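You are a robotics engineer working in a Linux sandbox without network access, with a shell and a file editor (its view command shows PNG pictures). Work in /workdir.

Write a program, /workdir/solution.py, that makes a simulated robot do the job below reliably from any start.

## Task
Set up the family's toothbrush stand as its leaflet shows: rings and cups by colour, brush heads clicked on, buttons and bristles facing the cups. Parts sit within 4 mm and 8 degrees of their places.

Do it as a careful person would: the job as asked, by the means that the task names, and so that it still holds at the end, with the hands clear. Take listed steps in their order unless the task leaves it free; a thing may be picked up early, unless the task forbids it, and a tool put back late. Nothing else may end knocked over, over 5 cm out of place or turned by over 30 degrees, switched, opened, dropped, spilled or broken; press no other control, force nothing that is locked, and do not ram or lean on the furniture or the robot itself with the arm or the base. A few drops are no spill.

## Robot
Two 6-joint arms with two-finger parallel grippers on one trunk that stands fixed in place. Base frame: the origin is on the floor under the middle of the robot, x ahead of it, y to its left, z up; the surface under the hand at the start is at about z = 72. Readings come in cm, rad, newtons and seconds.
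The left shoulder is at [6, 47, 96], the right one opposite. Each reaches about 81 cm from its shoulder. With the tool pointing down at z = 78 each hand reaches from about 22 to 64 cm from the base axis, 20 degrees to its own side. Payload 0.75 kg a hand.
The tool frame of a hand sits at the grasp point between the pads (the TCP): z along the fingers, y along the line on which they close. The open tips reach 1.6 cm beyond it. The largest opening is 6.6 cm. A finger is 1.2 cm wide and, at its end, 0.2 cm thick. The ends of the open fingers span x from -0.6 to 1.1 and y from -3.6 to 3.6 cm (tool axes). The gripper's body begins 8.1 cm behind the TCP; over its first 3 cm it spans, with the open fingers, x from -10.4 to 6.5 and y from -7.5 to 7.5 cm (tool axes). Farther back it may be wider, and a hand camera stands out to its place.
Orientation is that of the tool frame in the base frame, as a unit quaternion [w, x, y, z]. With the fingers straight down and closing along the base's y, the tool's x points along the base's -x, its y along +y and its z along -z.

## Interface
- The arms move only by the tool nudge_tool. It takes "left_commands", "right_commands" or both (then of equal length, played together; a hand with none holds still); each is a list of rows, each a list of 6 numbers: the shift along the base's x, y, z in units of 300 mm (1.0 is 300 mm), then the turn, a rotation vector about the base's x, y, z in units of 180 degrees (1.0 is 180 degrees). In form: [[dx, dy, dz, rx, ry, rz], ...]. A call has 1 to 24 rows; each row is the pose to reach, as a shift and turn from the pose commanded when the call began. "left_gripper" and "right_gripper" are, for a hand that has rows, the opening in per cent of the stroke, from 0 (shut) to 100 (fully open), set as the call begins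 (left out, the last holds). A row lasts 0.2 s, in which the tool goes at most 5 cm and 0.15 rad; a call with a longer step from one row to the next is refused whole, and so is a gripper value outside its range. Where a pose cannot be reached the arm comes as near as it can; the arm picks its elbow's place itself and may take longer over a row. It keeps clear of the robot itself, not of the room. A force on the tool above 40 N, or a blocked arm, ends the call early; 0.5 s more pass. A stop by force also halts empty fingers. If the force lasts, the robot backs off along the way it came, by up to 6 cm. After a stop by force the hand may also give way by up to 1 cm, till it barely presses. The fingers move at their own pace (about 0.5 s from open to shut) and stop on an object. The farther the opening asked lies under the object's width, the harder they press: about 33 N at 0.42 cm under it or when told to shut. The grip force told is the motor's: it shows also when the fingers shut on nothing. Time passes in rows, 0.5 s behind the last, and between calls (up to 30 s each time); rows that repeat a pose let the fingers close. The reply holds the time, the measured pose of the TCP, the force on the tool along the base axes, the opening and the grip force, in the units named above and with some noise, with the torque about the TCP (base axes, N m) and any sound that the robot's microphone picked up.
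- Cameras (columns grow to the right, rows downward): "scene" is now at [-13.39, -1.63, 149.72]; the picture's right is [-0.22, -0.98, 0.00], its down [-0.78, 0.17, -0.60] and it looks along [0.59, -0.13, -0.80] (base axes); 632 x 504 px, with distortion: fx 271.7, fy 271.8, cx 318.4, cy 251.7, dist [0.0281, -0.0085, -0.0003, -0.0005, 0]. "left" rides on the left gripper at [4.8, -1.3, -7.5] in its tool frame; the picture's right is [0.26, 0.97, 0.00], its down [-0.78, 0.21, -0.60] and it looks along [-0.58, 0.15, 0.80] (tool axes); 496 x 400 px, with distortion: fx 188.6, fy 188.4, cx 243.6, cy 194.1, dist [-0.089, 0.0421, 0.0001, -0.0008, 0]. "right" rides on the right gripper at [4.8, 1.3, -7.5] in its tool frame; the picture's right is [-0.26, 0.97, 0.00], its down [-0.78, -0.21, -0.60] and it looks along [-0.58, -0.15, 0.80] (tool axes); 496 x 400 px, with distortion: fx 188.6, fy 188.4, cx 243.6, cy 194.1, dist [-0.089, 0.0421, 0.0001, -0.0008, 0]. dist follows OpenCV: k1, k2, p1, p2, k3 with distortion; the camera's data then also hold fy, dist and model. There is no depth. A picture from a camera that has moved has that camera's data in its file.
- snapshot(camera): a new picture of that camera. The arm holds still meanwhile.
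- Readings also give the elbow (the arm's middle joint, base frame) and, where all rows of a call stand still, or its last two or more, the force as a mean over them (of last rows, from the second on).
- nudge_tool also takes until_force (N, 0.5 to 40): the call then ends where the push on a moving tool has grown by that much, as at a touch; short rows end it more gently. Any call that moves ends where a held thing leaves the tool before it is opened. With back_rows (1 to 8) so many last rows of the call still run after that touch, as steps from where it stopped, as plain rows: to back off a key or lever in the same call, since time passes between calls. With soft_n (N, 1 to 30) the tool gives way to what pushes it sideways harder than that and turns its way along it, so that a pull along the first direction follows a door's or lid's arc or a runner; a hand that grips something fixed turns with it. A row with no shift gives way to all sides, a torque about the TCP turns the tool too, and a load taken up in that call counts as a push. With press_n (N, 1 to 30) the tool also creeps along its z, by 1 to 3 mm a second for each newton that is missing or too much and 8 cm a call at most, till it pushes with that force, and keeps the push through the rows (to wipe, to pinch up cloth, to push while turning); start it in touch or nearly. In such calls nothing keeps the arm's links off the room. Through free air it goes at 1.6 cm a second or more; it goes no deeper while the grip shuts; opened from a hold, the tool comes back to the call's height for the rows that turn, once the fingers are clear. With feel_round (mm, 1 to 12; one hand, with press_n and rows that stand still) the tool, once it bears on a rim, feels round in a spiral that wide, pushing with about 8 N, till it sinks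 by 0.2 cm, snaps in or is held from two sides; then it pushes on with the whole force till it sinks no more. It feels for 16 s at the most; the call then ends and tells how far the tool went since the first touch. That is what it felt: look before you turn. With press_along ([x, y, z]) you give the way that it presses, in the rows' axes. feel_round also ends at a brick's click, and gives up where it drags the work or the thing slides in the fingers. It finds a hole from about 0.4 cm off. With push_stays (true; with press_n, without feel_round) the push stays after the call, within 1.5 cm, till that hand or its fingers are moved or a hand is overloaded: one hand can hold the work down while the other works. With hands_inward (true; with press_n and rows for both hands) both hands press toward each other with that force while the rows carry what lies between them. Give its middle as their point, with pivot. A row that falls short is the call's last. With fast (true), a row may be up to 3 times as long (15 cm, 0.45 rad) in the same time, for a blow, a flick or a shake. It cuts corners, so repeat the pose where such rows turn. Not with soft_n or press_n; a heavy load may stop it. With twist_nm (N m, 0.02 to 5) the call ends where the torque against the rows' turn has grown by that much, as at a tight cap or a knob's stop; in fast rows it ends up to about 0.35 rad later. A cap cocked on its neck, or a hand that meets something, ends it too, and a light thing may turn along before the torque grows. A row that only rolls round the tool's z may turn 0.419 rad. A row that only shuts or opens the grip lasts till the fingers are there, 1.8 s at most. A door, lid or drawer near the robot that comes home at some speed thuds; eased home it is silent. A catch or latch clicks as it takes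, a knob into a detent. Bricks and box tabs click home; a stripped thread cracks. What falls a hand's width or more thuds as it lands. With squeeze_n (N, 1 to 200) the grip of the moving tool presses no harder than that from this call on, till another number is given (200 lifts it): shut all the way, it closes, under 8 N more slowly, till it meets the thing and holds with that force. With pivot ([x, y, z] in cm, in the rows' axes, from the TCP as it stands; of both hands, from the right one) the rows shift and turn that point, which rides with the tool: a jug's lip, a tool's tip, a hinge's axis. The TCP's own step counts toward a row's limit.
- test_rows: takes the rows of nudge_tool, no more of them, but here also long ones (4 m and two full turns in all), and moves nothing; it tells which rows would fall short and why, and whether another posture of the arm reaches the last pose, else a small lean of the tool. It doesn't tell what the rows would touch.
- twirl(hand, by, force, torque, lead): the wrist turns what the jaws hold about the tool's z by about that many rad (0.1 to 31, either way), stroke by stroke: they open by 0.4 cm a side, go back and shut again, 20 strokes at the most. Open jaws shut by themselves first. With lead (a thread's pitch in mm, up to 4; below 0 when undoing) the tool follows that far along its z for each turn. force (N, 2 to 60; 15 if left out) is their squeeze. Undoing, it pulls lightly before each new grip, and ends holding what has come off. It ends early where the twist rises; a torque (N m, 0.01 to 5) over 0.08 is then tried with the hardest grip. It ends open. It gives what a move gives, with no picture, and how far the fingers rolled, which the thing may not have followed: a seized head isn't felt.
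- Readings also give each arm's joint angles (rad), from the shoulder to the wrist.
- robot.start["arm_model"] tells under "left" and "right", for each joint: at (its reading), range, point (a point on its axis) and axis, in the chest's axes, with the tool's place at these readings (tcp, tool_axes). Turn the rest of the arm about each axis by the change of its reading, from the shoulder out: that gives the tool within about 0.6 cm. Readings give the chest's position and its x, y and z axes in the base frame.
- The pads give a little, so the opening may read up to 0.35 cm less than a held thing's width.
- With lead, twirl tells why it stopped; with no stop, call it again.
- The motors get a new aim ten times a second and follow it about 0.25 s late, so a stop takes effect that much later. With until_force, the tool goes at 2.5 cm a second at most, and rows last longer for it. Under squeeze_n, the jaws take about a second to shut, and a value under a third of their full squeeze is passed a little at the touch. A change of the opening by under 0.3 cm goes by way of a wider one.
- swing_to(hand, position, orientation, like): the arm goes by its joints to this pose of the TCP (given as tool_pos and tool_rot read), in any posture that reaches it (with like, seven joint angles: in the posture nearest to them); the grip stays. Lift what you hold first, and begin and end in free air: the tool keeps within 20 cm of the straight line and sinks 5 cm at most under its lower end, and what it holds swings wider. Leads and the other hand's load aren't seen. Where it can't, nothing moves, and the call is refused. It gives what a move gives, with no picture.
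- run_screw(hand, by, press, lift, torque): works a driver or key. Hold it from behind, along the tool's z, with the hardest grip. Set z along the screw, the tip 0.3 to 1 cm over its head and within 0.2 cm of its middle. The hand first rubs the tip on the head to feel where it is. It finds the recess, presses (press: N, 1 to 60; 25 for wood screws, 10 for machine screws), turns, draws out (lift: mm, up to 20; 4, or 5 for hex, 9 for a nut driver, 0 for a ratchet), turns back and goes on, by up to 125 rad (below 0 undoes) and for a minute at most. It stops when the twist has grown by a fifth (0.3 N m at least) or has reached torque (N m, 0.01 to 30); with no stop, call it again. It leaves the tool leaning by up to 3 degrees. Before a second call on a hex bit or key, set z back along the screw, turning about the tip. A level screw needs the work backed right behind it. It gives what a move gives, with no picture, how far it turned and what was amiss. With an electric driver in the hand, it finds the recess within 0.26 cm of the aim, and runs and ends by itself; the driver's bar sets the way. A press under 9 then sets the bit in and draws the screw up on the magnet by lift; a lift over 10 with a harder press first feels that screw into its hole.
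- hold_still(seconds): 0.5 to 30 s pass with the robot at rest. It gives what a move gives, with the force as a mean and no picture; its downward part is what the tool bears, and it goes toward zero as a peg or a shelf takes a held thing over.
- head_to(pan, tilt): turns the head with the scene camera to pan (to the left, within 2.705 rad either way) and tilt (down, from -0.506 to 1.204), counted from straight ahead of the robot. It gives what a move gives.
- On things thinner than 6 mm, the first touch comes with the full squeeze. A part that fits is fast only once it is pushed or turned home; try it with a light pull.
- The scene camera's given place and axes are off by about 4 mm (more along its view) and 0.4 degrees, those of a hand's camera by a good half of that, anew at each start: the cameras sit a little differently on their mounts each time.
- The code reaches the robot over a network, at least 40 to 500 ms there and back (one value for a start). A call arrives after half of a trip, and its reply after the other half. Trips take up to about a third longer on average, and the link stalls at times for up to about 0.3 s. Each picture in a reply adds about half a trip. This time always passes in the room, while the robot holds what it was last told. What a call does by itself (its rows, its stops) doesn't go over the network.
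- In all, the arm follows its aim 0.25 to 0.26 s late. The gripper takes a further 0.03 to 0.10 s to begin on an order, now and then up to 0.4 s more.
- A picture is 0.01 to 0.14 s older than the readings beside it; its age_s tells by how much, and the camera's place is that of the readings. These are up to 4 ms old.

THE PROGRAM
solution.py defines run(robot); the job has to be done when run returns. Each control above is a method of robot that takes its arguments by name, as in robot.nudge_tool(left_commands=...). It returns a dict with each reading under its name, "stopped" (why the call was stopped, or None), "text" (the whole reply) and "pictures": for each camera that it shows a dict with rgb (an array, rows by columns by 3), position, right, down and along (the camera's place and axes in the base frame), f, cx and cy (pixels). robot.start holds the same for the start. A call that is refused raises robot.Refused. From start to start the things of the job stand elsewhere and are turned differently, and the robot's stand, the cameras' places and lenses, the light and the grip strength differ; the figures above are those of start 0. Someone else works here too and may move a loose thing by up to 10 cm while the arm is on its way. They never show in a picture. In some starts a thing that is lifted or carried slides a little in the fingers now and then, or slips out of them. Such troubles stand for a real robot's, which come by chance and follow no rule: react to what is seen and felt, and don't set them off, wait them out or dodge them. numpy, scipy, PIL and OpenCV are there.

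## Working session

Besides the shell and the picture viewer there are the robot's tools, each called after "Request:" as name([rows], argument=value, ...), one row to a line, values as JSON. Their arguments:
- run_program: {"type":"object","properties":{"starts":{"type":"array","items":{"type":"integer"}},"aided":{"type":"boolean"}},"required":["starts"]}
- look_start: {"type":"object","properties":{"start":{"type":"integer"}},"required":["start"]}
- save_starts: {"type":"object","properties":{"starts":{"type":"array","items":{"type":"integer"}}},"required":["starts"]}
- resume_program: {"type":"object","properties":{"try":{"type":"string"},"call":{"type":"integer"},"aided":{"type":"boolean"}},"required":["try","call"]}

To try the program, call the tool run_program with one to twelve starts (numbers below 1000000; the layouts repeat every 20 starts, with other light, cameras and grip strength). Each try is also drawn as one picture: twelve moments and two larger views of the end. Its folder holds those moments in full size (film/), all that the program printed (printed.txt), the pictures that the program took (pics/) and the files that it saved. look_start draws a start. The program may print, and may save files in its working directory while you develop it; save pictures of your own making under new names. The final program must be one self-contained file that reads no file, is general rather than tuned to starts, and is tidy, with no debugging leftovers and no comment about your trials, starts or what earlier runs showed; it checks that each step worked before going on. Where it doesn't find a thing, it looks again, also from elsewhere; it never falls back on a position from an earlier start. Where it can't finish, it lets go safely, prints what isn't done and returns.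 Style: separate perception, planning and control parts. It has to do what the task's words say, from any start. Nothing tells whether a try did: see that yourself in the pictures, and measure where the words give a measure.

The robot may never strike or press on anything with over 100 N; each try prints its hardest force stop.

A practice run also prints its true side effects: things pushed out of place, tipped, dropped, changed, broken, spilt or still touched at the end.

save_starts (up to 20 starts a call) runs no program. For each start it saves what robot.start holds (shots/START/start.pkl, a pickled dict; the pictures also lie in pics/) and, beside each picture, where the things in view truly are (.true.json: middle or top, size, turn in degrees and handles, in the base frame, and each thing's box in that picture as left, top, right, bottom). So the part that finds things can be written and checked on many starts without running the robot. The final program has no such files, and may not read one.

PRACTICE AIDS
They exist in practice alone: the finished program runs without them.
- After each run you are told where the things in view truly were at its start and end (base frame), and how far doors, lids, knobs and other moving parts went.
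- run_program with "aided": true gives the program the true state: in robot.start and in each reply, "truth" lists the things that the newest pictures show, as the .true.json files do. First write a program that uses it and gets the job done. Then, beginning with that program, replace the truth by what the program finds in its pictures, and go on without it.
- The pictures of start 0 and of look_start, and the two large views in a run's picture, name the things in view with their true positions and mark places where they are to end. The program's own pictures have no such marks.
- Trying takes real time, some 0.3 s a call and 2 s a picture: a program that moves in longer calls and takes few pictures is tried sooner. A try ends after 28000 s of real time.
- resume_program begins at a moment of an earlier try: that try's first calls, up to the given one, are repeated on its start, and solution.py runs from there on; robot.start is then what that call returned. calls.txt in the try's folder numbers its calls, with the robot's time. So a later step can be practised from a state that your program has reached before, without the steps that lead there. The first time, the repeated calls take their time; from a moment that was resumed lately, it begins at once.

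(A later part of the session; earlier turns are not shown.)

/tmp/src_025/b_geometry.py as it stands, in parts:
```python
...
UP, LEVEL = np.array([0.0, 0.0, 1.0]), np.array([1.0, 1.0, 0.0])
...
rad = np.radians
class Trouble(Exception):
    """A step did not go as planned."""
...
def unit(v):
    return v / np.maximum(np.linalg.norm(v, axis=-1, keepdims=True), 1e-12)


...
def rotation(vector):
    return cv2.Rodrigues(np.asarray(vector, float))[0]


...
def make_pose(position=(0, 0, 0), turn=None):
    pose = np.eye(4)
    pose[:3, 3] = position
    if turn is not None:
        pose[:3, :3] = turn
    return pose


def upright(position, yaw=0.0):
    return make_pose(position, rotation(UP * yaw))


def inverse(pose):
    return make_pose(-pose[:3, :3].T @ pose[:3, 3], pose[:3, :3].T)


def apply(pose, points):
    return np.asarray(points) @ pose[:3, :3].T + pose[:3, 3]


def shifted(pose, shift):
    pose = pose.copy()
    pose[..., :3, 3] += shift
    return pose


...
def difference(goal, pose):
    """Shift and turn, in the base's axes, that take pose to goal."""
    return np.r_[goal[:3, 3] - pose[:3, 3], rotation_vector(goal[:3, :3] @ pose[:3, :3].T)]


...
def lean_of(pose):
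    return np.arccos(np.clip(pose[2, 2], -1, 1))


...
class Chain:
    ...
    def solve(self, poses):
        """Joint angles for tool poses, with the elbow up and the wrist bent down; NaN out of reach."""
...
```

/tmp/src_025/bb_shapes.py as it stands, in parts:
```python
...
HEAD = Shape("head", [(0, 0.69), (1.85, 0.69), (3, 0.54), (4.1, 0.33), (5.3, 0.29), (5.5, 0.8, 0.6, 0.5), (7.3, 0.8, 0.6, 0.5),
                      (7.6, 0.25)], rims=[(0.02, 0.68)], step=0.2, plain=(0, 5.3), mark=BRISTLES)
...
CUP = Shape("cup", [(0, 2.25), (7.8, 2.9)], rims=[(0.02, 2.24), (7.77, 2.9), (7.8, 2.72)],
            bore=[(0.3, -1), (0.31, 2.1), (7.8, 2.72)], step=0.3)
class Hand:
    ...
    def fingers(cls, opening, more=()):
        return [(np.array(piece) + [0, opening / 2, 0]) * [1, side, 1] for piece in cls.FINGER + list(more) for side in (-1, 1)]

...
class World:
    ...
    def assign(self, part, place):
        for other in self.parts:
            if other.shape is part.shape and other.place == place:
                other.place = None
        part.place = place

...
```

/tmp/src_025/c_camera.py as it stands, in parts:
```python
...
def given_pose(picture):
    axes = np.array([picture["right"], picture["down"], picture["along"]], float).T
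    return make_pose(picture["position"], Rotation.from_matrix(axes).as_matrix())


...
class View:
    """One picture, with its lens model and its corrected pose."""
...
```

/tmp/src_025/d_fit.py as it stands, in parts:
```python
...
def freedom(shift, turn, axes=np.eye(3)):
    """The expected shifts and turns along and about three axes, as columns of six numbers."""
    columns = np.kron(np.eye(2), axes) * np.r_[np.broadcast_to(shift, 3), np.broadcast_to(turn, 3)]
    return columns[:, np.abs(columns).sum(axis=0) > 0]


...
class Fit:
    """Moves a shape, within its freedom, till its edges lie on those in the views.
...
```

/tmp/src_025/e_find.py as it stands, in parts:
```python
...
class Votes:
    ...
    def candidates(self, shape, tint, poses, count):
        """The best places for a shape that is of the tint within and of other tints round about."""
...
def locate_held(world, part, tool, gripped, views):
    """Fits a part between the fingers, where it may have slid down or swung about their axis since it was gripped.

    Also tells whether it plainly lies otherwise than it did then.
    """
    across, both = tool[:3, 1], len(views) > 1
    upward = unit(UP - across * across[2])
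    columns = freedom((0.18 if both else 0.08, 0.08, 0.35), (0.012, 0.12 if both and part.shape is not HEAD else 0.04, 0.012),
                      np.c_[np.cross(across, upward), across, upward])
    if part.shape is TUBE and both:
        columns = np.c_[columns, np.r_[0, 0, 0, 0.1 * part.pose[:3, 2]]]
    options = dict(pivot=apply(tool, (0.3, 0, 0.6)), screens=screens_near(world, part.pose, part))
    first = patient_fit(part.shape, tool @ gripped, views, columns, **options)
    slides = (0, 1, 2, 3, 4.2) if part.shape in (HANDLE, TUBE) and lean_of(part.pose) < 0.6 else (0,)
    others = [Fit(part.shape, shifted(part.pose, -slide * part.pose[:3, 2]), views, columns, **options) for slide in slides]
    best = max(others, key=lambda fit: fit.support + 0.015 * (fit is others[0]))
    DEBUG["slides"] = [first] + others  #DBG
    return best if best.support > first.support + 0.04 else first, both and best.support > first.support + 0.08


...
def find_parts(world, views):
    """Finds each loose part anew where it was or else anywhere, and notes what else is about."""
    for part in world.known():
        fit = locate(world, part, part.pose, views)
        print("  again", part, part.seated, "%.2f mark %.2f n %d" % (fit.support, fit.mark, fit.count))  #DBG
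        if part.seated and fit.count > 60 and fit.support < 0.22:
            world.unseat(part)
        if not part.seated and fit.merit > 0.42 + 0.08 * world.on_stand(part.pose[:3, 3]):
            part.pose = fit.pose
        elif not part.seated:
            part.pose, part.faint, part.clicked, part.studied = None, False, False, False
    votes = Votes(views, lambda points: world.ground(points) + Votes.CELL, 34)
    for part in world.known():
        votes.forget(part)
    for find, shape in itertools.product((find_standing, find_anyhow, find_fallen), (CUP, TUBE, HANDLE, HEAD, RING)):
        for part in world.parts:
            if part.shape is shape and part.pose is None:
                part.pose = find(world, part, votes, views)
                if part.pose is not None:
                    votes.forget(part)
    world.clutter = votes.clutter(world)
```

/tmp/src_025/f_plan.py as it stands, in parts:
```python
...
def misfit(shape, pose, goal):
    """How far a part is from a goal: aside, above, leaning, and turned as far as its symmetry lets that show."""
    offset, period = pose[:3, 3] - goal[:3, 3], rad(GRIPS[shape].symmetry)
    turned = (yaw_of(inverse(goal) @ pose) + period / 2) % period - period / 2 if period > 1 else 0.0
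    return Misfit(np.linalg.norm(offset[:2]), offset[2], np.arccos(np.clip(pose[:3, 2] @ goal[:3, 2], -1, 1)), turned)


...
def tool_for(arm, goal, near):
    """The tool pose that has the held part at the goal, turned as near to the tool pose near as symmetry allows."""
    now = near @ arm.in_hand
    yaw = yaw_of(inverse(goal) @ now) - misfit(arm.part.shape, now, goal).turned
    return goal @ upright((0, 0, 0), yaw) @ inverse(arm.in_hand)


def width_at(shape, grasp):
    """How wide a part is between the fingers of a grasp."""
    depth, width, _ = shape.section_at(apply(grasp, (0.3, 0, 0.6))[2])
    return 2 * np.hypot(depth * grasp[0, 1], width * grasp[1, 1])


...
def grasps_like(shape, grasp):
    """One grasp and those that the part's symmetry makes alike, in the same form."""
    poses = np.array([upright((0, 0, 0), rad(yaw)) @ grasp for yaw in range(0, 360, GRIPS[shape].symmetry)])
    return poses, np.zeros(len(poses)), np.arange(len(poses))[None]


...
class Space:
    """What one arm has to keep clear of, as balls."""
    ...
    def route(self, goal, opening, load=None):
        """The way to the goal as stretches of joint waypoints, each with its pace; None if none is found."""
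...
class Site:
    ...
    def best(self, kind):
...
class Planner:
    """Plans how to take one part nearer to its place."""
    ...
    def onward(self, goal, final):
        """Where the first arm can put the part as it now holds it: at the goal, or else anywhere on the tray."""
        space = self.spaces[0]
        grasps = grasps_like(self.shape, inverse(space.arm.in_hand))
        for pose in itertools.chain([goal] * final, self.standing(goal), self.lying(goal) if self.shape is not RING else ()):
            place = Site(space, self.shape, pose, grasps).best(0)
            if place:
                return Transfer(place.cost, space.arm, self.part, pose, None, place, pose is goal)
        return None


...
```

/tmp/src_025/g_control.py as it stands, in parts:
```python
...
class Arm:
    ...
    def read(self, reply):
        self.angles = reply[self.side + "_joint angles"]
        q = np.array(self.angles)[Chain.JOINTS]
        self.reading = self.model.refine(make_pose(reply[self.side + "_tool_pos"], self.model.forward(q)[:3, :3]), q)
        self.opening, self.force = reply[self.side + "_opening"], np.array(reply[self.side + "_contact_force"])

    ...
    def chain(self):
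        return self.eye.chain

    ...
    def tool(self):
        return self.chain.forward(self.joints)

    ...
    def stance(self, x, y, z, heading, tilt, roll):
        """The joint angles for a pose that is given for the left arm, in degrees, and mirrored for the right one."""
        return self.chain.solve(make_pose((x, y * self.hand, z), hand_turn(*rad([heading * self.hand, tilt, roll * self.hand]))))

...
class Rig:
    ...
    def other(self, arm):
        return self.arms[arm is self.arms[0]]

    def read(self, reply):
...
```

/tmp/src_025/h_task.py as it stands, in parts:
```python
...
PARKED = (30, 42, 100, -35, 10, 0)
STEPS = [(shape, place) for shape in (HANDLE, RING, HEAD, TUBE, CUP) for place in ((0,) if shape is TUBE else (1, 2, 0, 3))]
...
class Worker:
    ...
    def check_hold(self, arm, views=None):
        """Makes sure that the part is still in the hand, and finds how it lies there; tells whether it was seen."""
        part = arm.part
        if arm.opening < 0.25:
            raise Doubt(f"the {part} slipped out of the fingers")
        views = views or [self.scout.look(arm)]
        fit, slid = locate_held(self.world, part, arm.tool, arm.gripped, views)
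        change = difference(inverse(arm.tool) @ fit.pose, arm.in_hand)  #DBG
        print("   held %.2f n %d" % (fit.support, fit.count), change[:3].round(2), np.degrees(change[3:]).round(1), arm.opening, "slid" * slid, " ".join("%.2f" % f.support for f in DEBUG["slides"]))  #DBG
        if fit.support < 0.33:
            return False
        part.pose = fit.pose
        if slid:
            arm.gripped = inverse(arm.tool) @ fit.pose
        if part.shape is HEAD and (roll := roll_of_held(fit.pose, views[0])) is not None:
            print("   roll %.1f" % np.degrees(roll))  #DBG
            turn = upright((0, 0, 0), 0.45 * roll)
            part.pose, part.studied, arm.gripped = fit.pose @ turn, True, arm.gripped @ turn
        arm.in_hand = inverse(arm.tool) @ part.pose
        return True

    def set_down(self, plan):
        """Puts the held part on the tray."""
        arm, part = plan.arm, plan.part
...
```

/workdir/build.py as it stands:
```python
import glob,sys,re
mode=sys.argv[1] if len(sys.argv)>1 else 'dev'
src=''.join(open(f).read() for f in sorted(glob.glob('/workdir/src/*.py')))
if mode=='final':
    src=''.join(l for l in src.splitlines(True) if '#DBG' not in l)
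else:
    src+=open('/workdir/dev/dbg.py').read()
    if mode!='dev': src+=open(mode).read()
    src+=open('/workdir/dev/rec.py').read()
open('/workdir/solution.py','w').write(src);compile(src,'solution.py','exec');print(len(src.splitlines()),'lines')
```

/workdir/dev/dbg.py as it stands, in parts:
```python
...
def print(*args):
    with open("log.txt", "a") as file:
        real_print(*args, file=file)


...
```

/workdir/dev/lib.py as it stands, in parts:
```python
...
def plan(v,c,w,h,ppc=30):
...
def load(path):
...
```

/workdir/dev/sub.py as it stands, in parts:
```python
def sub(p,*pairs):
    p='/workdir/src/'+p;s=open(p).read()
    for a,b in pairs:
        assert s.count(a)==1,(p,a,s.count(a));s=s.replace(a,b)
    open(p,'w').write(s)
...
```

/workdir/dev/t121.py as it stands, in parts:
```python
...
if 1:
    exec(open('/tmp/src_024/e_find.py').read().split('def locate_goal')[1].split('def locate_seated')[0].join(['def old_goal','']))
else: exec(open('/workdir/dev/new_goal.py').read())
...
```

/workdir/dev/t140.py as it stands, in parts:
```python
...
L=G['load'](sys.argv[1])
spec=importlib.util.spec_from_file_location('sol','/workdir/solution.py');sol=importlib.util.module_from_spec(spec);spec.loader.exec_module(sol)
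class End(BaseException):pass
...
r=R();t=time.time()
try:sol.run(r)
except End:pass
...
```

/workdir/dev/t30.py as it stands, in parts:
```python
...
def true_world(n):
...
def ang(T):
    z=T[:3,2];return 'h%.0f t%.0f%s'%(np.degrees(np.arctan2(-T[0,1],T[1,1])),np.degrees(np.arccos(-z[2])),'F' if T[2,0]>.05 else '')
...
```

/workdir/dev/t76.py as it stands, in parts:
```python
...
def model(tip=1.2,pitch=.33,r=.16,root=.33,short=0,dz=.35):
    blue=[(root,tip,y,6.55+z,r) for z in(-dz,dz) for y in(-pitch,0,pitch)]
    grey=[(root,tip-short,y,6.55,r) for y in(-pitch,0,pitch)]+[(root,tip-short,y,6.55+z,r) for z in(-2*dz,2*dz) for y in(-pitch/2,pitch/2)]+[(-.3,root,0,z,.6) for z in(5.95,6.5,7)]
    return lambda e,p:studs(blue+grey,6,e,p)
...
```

```bash
cd /workdir; export OMP_NUM_THREADS=1 OPENBLAS_NUM_THREADS=1; cat dev/sub.py; python3 - <<'E'
exec(open('/workdir/dev/sub.py').read())
sub('e_find.py',
('''    upward = unit(UP - across * across[2])
    columns = freedom((0.18 if both else 0.08, 0.08, 0.35), (0.012, 0.12 if both and part.shape is not HEAD else 0.04, 0.012),
                      np.c_[np.cross(across, upward), across, upward])
''','''    upward = unit(UP - across * across[2])
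    axes, pivot = np.c_[np.cross(across, upward), across, upward], apply(tool, (0.3, 0, 0.6))
    columns = freedom((0.18 if both else 0.08, 0.08, 0.35), (0.012, 0.12 if both and part.shape is not HEAD else 0.04, 0.012), axes)
'''),
('''options = dict(pivot=apply(tool, (0.3, 0, 0.6)), screens''','''options = dict(pivot=pivot, screens'''),
('''    return best if best.support > first.support + 0.04 else first, both and best.support > first.support + 0.08
''','''    fit = best if best.support > first.support + 0.04 else first
    if fit.support < 0.42:
        columns = freedom((0.3, 0.08, 0.35), (0.012, 0.12, 0.012), axes)
        swings = (make_pose(pivot, rotation(across * angle)) @ make_pose(-pivot) for angle in rad([-52, -34, -16, 16, 34, 52]))
        swung = max((Fit(part.shape, swing @ part.pose, views, columns, **options) for swing in swings),
                    key=lambda other: other.support * (other.count > max(60, 0.6 * fit.count)))
        print("   swung %.2f n %d against %.2f n %d" % (swung.support, swung.count, fit.support, fit.count), part, np.degrees(difference(swung.pose, part.pose)[3:] @ across).round())  #DBG
        if swung.count > 60 and swung.support > max(fit.support + 0.12, 0.42):
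            return swung, True
    return fit, both and best.support > first.support + 0.08
'''))
sub('f_plan.py',
('''def width_at(shape, grasp):''','''def centred(in_hand):
    """A part's pose in the hand, with its axis put midway between the fingers."""
    axis, midway = in_hand[:3, 2], np.array([1, 0, 1])
    return make_pose(in_hand[:3, 3] * midway, rotation(np.cross(axis, unit(axis * midway))) @ in_hand[:3, :3])


def width_at(shape, grasp):'''),
('''grasps_like(self.shape, inverse(space.arm.in_hand))''','''grasps_like(self.shape, inverse(centred(space.arm.in_hand)))'''))
sub('h_task.py',
('''        part.pose = fit.pose
        if slid:
''','''        swing, part.pose = misfit(part.shape, fit.pose, part.pose).lean, fit.pose
        if slid:
'''),
('''        arm.in_hand = inverse(arm.tool) @ part.pose
        return True
''','''        arm.in_hand = inverse(arm.tool) @ part.pose
        if swing > rad(13):
            raise Trouble(f"the {part} has swung in the fingers")
        return True
'''))
E
cat dev/dbg.py
```

```text
def sub(p,*pairs):
    p='/workdir/src/'+p;s=open(p).read()
    for a,b in pairs:
        assert s.count(a)==1,(p,a,s.count(a));s=s.replace(a,b)
    open(p,'w').write(s)
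def cut(p,a,b,new):
    p='/workdir/src/'+p;s=open(p).read();i=s.index(a);j=s.index(b,i) if b else len(s)
    open(p,'w').write(s[:i]+new+s[j:])


DEBUG = {}
real_print = print


def print(*args):
    with open("log.txt", "a") as file:
        real_print(*args, file=file)


def angles(T):
    return 'h%.0f t%.0f%s' % (np.degrees(np.arctan2(-T[0, 1], T[1, 1])), np.degrees(np.arccos(-T[2, 2])), 'F' if T[2, 0] > .05 else '')


def dump(job, tag):
    import pickle
    w = job.world
    DEBUG.setdefault("dumps", []).append(dict(tag=tag, call=len(DEBUG["recorder"].log), stand=w.stand, tray=w.tray, tray_size=w.tray_size, clutter=w.clutter,
        parts=[(p.pose, p.place, p.seated) for p in w.parts], clicked=[p.clicked for p in w.parts], eyes=[(e.errors, e.gain) for e in [a.eye for a in job.rig.arms] + [job.rig.head]], bias=[a.bias for a in job.rig.arms]))
    pickle.dump(DEBUG["dumps"], open("dumps.pkl", "wb"))


def setback(job, mishap):
    if not isinstance(mishap, Trouble):
        import traceback
        print(traceback.format_exc())
    if isinstance(mishap, RuntimeError) and "dev cap" in str(mishap):
        raise mishap
    DEBUG["setbacks"] = DEBUG.get("setbacks", 0) + 1
    print("   at", DEBUG["t"], len(DEBUG["recorder"].log))
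    if DEBUG["setbacks"] > DEBUG.get("most", 10) or DEBUG["t"] > DEBUG.get("cap", 2900):
        raise RuntimeError("dev cap")
```

```bash
cd /workdir; export OMP_NUM_THREADS=1 OPENBLAS_NUM_THREADS=1; python3 build.py dev; cp solution.py /tmp/sol_dev.py; sed -e "s#'/workdir/solution.py'#'/tmp/sol_dev.py'#" -e "s#^try:sol.run(r)#import types,os;os.makedirs('/tmp/rp/'+sys.argv[1][-3:],exist_ok=True);os.chdir('/tmp/rp/'+sys.argv[1][-3:]);sol.DEBUG['recorder']=types.SimpleNamespace(log=[]);sol.dump=lambda *a:None\ntry:sol.real_run(r)#" dev/t140.py > dev/t142.py; rm -rf /tmp/rp; mkdir -p /tmp/rp; (ls -d runs/024_start1{38,43,44,46,47,55} runs/023_start13{2,3} | timeout 560 xargs -P2 -I{} sh -c 'python3 dev/t142.py {} 2>&1 | tail -2 | tr "\n" " "; echo {}'); grep -h "swung\|Setback\|Traceback" /tmp/rp/*/log.txt
```

```text
2716 lines
diverged at 102 nudge_tool ['left_commands', 'right_commands'] vs nudge_tool ['right_commands'] at 102 of 1007 15.215087413787842 runs/023_start132
diverged at 81 nudge_tool ['left_commands', 'right_commands'] vs nudge_tool ['right_commands'] at 81 of 1163 17.20700216293335 runs/023_start133
at 951 of 951 105.36402630805969 runs/024_start143
at 936 of 936 113.18537068367004 runs/024_start138
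at 983 of 983 110.01967167854309 runs/024_start144
skipped 6 at 919 at 967 of 967 115.64101386070251 runs/024_start146
skipped 6 at 683 at 998 of 998 94.09068489074707 runs/024_start147
at 938 of 938 90.38957619667053 runs/024_start155
Setback: the handle isn't where it was.
Setback: the handle isn't seen where it was.
   swung 0.39 n 124 against 0.42 n 123 handle -1.0
   swung 0.22 n 261 against 0.39 n 262 handle -10.0
Setback: the blue ring isn't seen where it was.
Setback: no way was found for the right arm.
Setback: no way was found for the right arm.
   swung 0.41 n 243 against 0.41 n 243 handle 0.0
   swung 0.31 n 274 against 0.38 n 278 handle -3.0
   swung 0.26 n 282 against 0.38 n 281 handle 3.0
```

```bash
cd /workdir; export OMP_NUM_THREADS=1 OPENBLAS_NUM_THREADS=1; sed -n 1,40p dev/t30.py; grep -n "class World" -A95 src/e_find.py | head -130
```

```text
exec(open('/workdir/dev/lib.py').read())
st=pickle.load(open('shots/0/start.pkl','rb'));arms=[Arm(s,st) for s in SIDES]
def true_world(n):
    w=World();T=truth(n);off=np.array([t['centre'] for t in T if 'handle' in t['name']]).mean(0)-[54.75,.875,80.1];off[2]=0
    w.stand=upright(np.array([57.2,.9,75.2])+off);w.tray=w.stand@make_pose((-12.7,0,-2.3));w.tray_size=np.array([16.3,28.4])
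    T=T+[dict(name='brush head',centre=np.array([38.4,-9.8,76.7])+off,yaw=-100)]
    for t in T:
        sh=shape_of(t['name']);p=next((p for p in w.parts if p.shape is sh and p.pose is None and (p.colour=='pale' or p.colour in t['name'])),None)
        if p is None:continue
        p.pose=true_pose(t)
        if p.pose[2,3]<71.5:p.pose=shifted(resting(sh,rotation(UP*rad({11:-125,13:-84,14:0}[n]))@rotation([0,np.pi/2,0])),np.r_[t['centre'][:2],72])
        if sh is HANDLE:w.clutter=np.vstack([w.clutter,circle(p.pose[:3,3]+UP*.9,1.7,14)[0]])
    w.clutter=np.vstack([w.clutter,circle(np.array([33,-24.7,73.8])+off,1.9,14)[0],[[66+.2*z,y,72+z]+off for z in range(22) for y in range(-14,16)]])
    return w
def ang(T):
    z=T[:3,2];return 'h%.0f t%.0f%s'%(np.degrees(np.arctan2(-T[0,1],T[1,1])),np.degrees(np.arccos(-z[2])),'F' if T[2,0]>.05 else '')
if __name__=='__main__':
  for a in arms:
    for sh in SURVEY_SHIFTS:
        bad=[(i,round(float(a.chain.strain(a.stance(*np.array(p)+np.r_[sh,0,0,0]))),1)) for i,p in enumerate(SURVEY) if not a.chain.strain(a.stance(*np.array(p)+np.r_[sh,0,0,0]))<3]
        if bad and a is arms[0] and sys.argv[1]=='0':print(sh,bad)
  for n in map(int,sys.argv[1:]):
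    w=true_world(n);out=[];t0=time.time()
    for shape,place in STEPS:
        for leg in range(4):
            P=candidates(w,shape,place);goal=w.goal(P[0],place);tr=plan_step(w,arms,P,goal)
            if not tr:out.append('%s%d NONE'%(shape.kind,place));P[0].pose=goal;P[0].seated=True;w.assign(P[0],place);break
            out.append('%s%d%s%s%.0f'%(shape.kind[:2] if tr.part.shape is shape else '['+str(tr.part)+']',place,tr.arm.side[0],'' if tr.final else '*',tr.cost))
            tr.part.pose=tr.goal
            if tr.part in P:w.assign(tr.part,place)
            if tr.final:
                tr.part.seated=True
                if shape is not CUP and shape is not RING:
                    c=[min([c for a in arms for c,q in plan_front_view(w,a,w.stack(tr.part),side)],default=99) for side in(-1,1)]
                    ad=[Planner(w,arms,p).direct(p.pose@upright((0,0,0),.1)) for p in w.stack(tr.part) if p.shape is not RING]
                    out[-1]+='(v%.0f,%.0f a%s)'%(*c,','.join('%.0f'%x.cost if x else 'X' for x in ad))
                break
    print(n,'%.0fs'%(time.time()-t0),' '.join(out),flush=True)
```

```bash
cd /workdir; export OMP_NUM_THREADS=1 OPENBLAS_NUM_THREADS=1; cat > dev/t143.py <<'E'
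exec(open('/workdir/dev/t30.py').read().split("if __name__")[0])
from PIL import Image
A={a.side:a for a in arms}
def view(run,n,side,opening):
    p=json.load(open(f'{run}/pics/{n}_{side}.json'));p['rgb']=np.array(Image.open(f'{run}/pics/{n}_{side}.png').convert('RGB'))
    a=A[side];q=a.model.solve(given_pose(p)@inverse(a.eye.mount));return View(p,a.eye,q,opening)
run='runs/025_start209';w=true_world(9)
for shape,place in STEPS[:-2]:
    p=candidates(w,shape,place)[0];w.assign(p,place);p.pose=w.goal(p);p.seated=True
cup=candidates(w,CUP,0)[0]
v0=view(run,978,'left',5.5);tool=v0.tool
f=Fit(CUP,upright(apply(tool,(0.3,0,0.3))-UP*6.3),[v0],freedom(0.25,0.01));gripped=inverse(tool)@f.pose
v=view(run,983,'left',5.5);cup.pose=v.tool@gripped
fit,slid=locate_held(w,cup,v.tool,gripped,[v]);print(fit.support,slid)
a=A['left'];a.reading=v.joints;a.opening=5.5;a.part=cup;A['right'].reading=A['right'].stance(*PARKED)
goal=w.goal(cup)
for extra in (0,-20,30,60,80):
    pv=np.array([.3,0,.6]);a.in_hand=make_pose(pv,rotation([0,rad(extra),0]))@make_pose(-pv)@inverse(v.tool)@fit.pose;a.in_hand[1,3]+=.3;cup.pose=a.tool@a.in_hand
    t=time.time();plan=Planner(w,[a],cup).onward(goal,True)
    print(extra,plan and (plan.final,round(plan.cost,1),ang(plan.goal@plan.place.grasp),plan.goal[:3,3],np.degrees(lean_of(plan.goal)).round()),'%.1fs'%(time.time()-t))
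    if plan:
        hover=UP*2.5;tool=shifted(tool_for(a,plan.goal,plan.goal@plan.place.grasp),hover)
        r=Space(w,a,A['right']).route(a.chain.solve(tool),a.opening,(CUP,a.in_hand));print('   route',r and len(r))
E
python3 dev/t143.py
```

```text
   swung 0.57 n 145 against 0.21 n 129 blue cup -29.0
0.5719914910119708 True
0 (False, np.float64(0.6), 'h-42 t4', array([46.2,  8.5, 72.9]), np.float64(0.0)) 0.1s
   route 4
-20 (True, np.float64(1.6), 'h118 t16F', array([55.8 ,  8.25, 73.6 ]), np.float64(0.0)) 0.0s
   route 5
30 (True, np.float64(1.3), 'h-62 t34', array([55.8 ,  8.25, 73.6 ]), np.float64(0.0)) 0.1s
   route 3
60 (True, np.float64(1.9), 'h-82 t64', array([55.8 ,  8.25, 73.6 ]), np.float64(0.0)) 0.0s
   route 4
80 (True, np.float64(5.7), 'h-82 t84', array([55.8 ,  8.25, 73.6 ]), np.float64(0.0)) 0.0s
   route 4
```

```bash
cd /workdir; export OMP_NUM_THREADS=1 OPENBLAS_NUM_THREADS=1; python3 dev/t103.py 9 2>&1 | tail -2; python3 build.py final; python3 dev/lint.py | tail -3; diff /tmp/solution_025.py solution.py; cp solution.py /tmp/solution_026.py; rm -rf /tmp/src_026; cp -r src /tmp/src_026
```

```text
   seat yellow cup 0.70 mark 0.90 n 100 fronts 0 aside 0.00 above 0.00 lean 0.0 turn 0.0 1391.9000000000008 0
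[] 1403.6000000000008
2600 lines
UNDEFINED top x
UNDEFINED top inside
longest 136 lines >140: 0
1193,1194c1193,1194
<     columns = freedom((0.18 if both else 0.08, 0.08, 0.35), (0.012, 0.12 if both and part.shape is not HEAD else 0.04, 0.012),
<                       np.c_[np.cross(across, upward), across, upward])
---
>     axes, pivot = np.c_[np.cross(across, upward), across, upward], apply(tool, (0.3, 0, 0.6))
>     columns = freedom((0.18 if both else 0.08, 0.08, 0.35), (0.012, 0.12 if both and part.shape is not HEAD else 0.04, 0.012), axes)
1197c1197
<     options = dict(pivot=apply(tool, (0.3, 0, 0.6)), screens=screens_near(world, part.pose, part))
---
>     options = dict(pivot=pivot, screens=screens_near(world, part.pose, part))
1202c1202,1210
<     return best if best.support > first.support + 0.04 else first, both and best.support > first.support + 0.08
---
>     fit = best if best.support > first.support + 0.04 else first
>     if fit.support < 0.42:
>         columns = freedom((0.3, 0.08, 0.35), (0.012, 0.12, 0.012), axes)
>         swings = (make_pose(pivot, rotation(across * angle)) @ make_pose(-pivot) for angle in rad([-52, -34, -16, 16, 34, 52]))
>         swung = max((Fit(part.shape, swing @ part.pose, views, columns, **options) for swing in swings),
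>                     key=lambda other: other.support * (other.count > max(60, 0.6 * fit.count)))
>         if swung.count > 60 and swung.support > max(fit.support + 0.12, 0.42):
>             return swung, True
>     return fit, both and best.support > first.support + 0.08
1436a1445,1450
> def centred(in_hand):
>     """A part's pose in the hand, with its axis put midway between the fingers."""
>     axis, midway = in_hand[:3, 2], np.array([1, 0, 1])
>     return make_pose(in_hand[:3, 3] * midway, rotation(np.cross(axis, unit(axis * midway))) @ in_hand[:3, :3])
> 
> 
1747c1761
<         grasps = grasps_like(self.shape, inverse(space.arm.in_hand))
---
>         grasps = grasps_like(self.shape, inverse(centred(space.arm.in_hand)))
2318c2332
<         part.pose = fit.pose
---
>         swing, part.pose = misfit(part.shape, fit.pose, part.pose).lean, fit.pose
2324a2339,2340
>         if swing > rad(13):
>             raise Trouble(f"the {part} has swung in the fingers")
```

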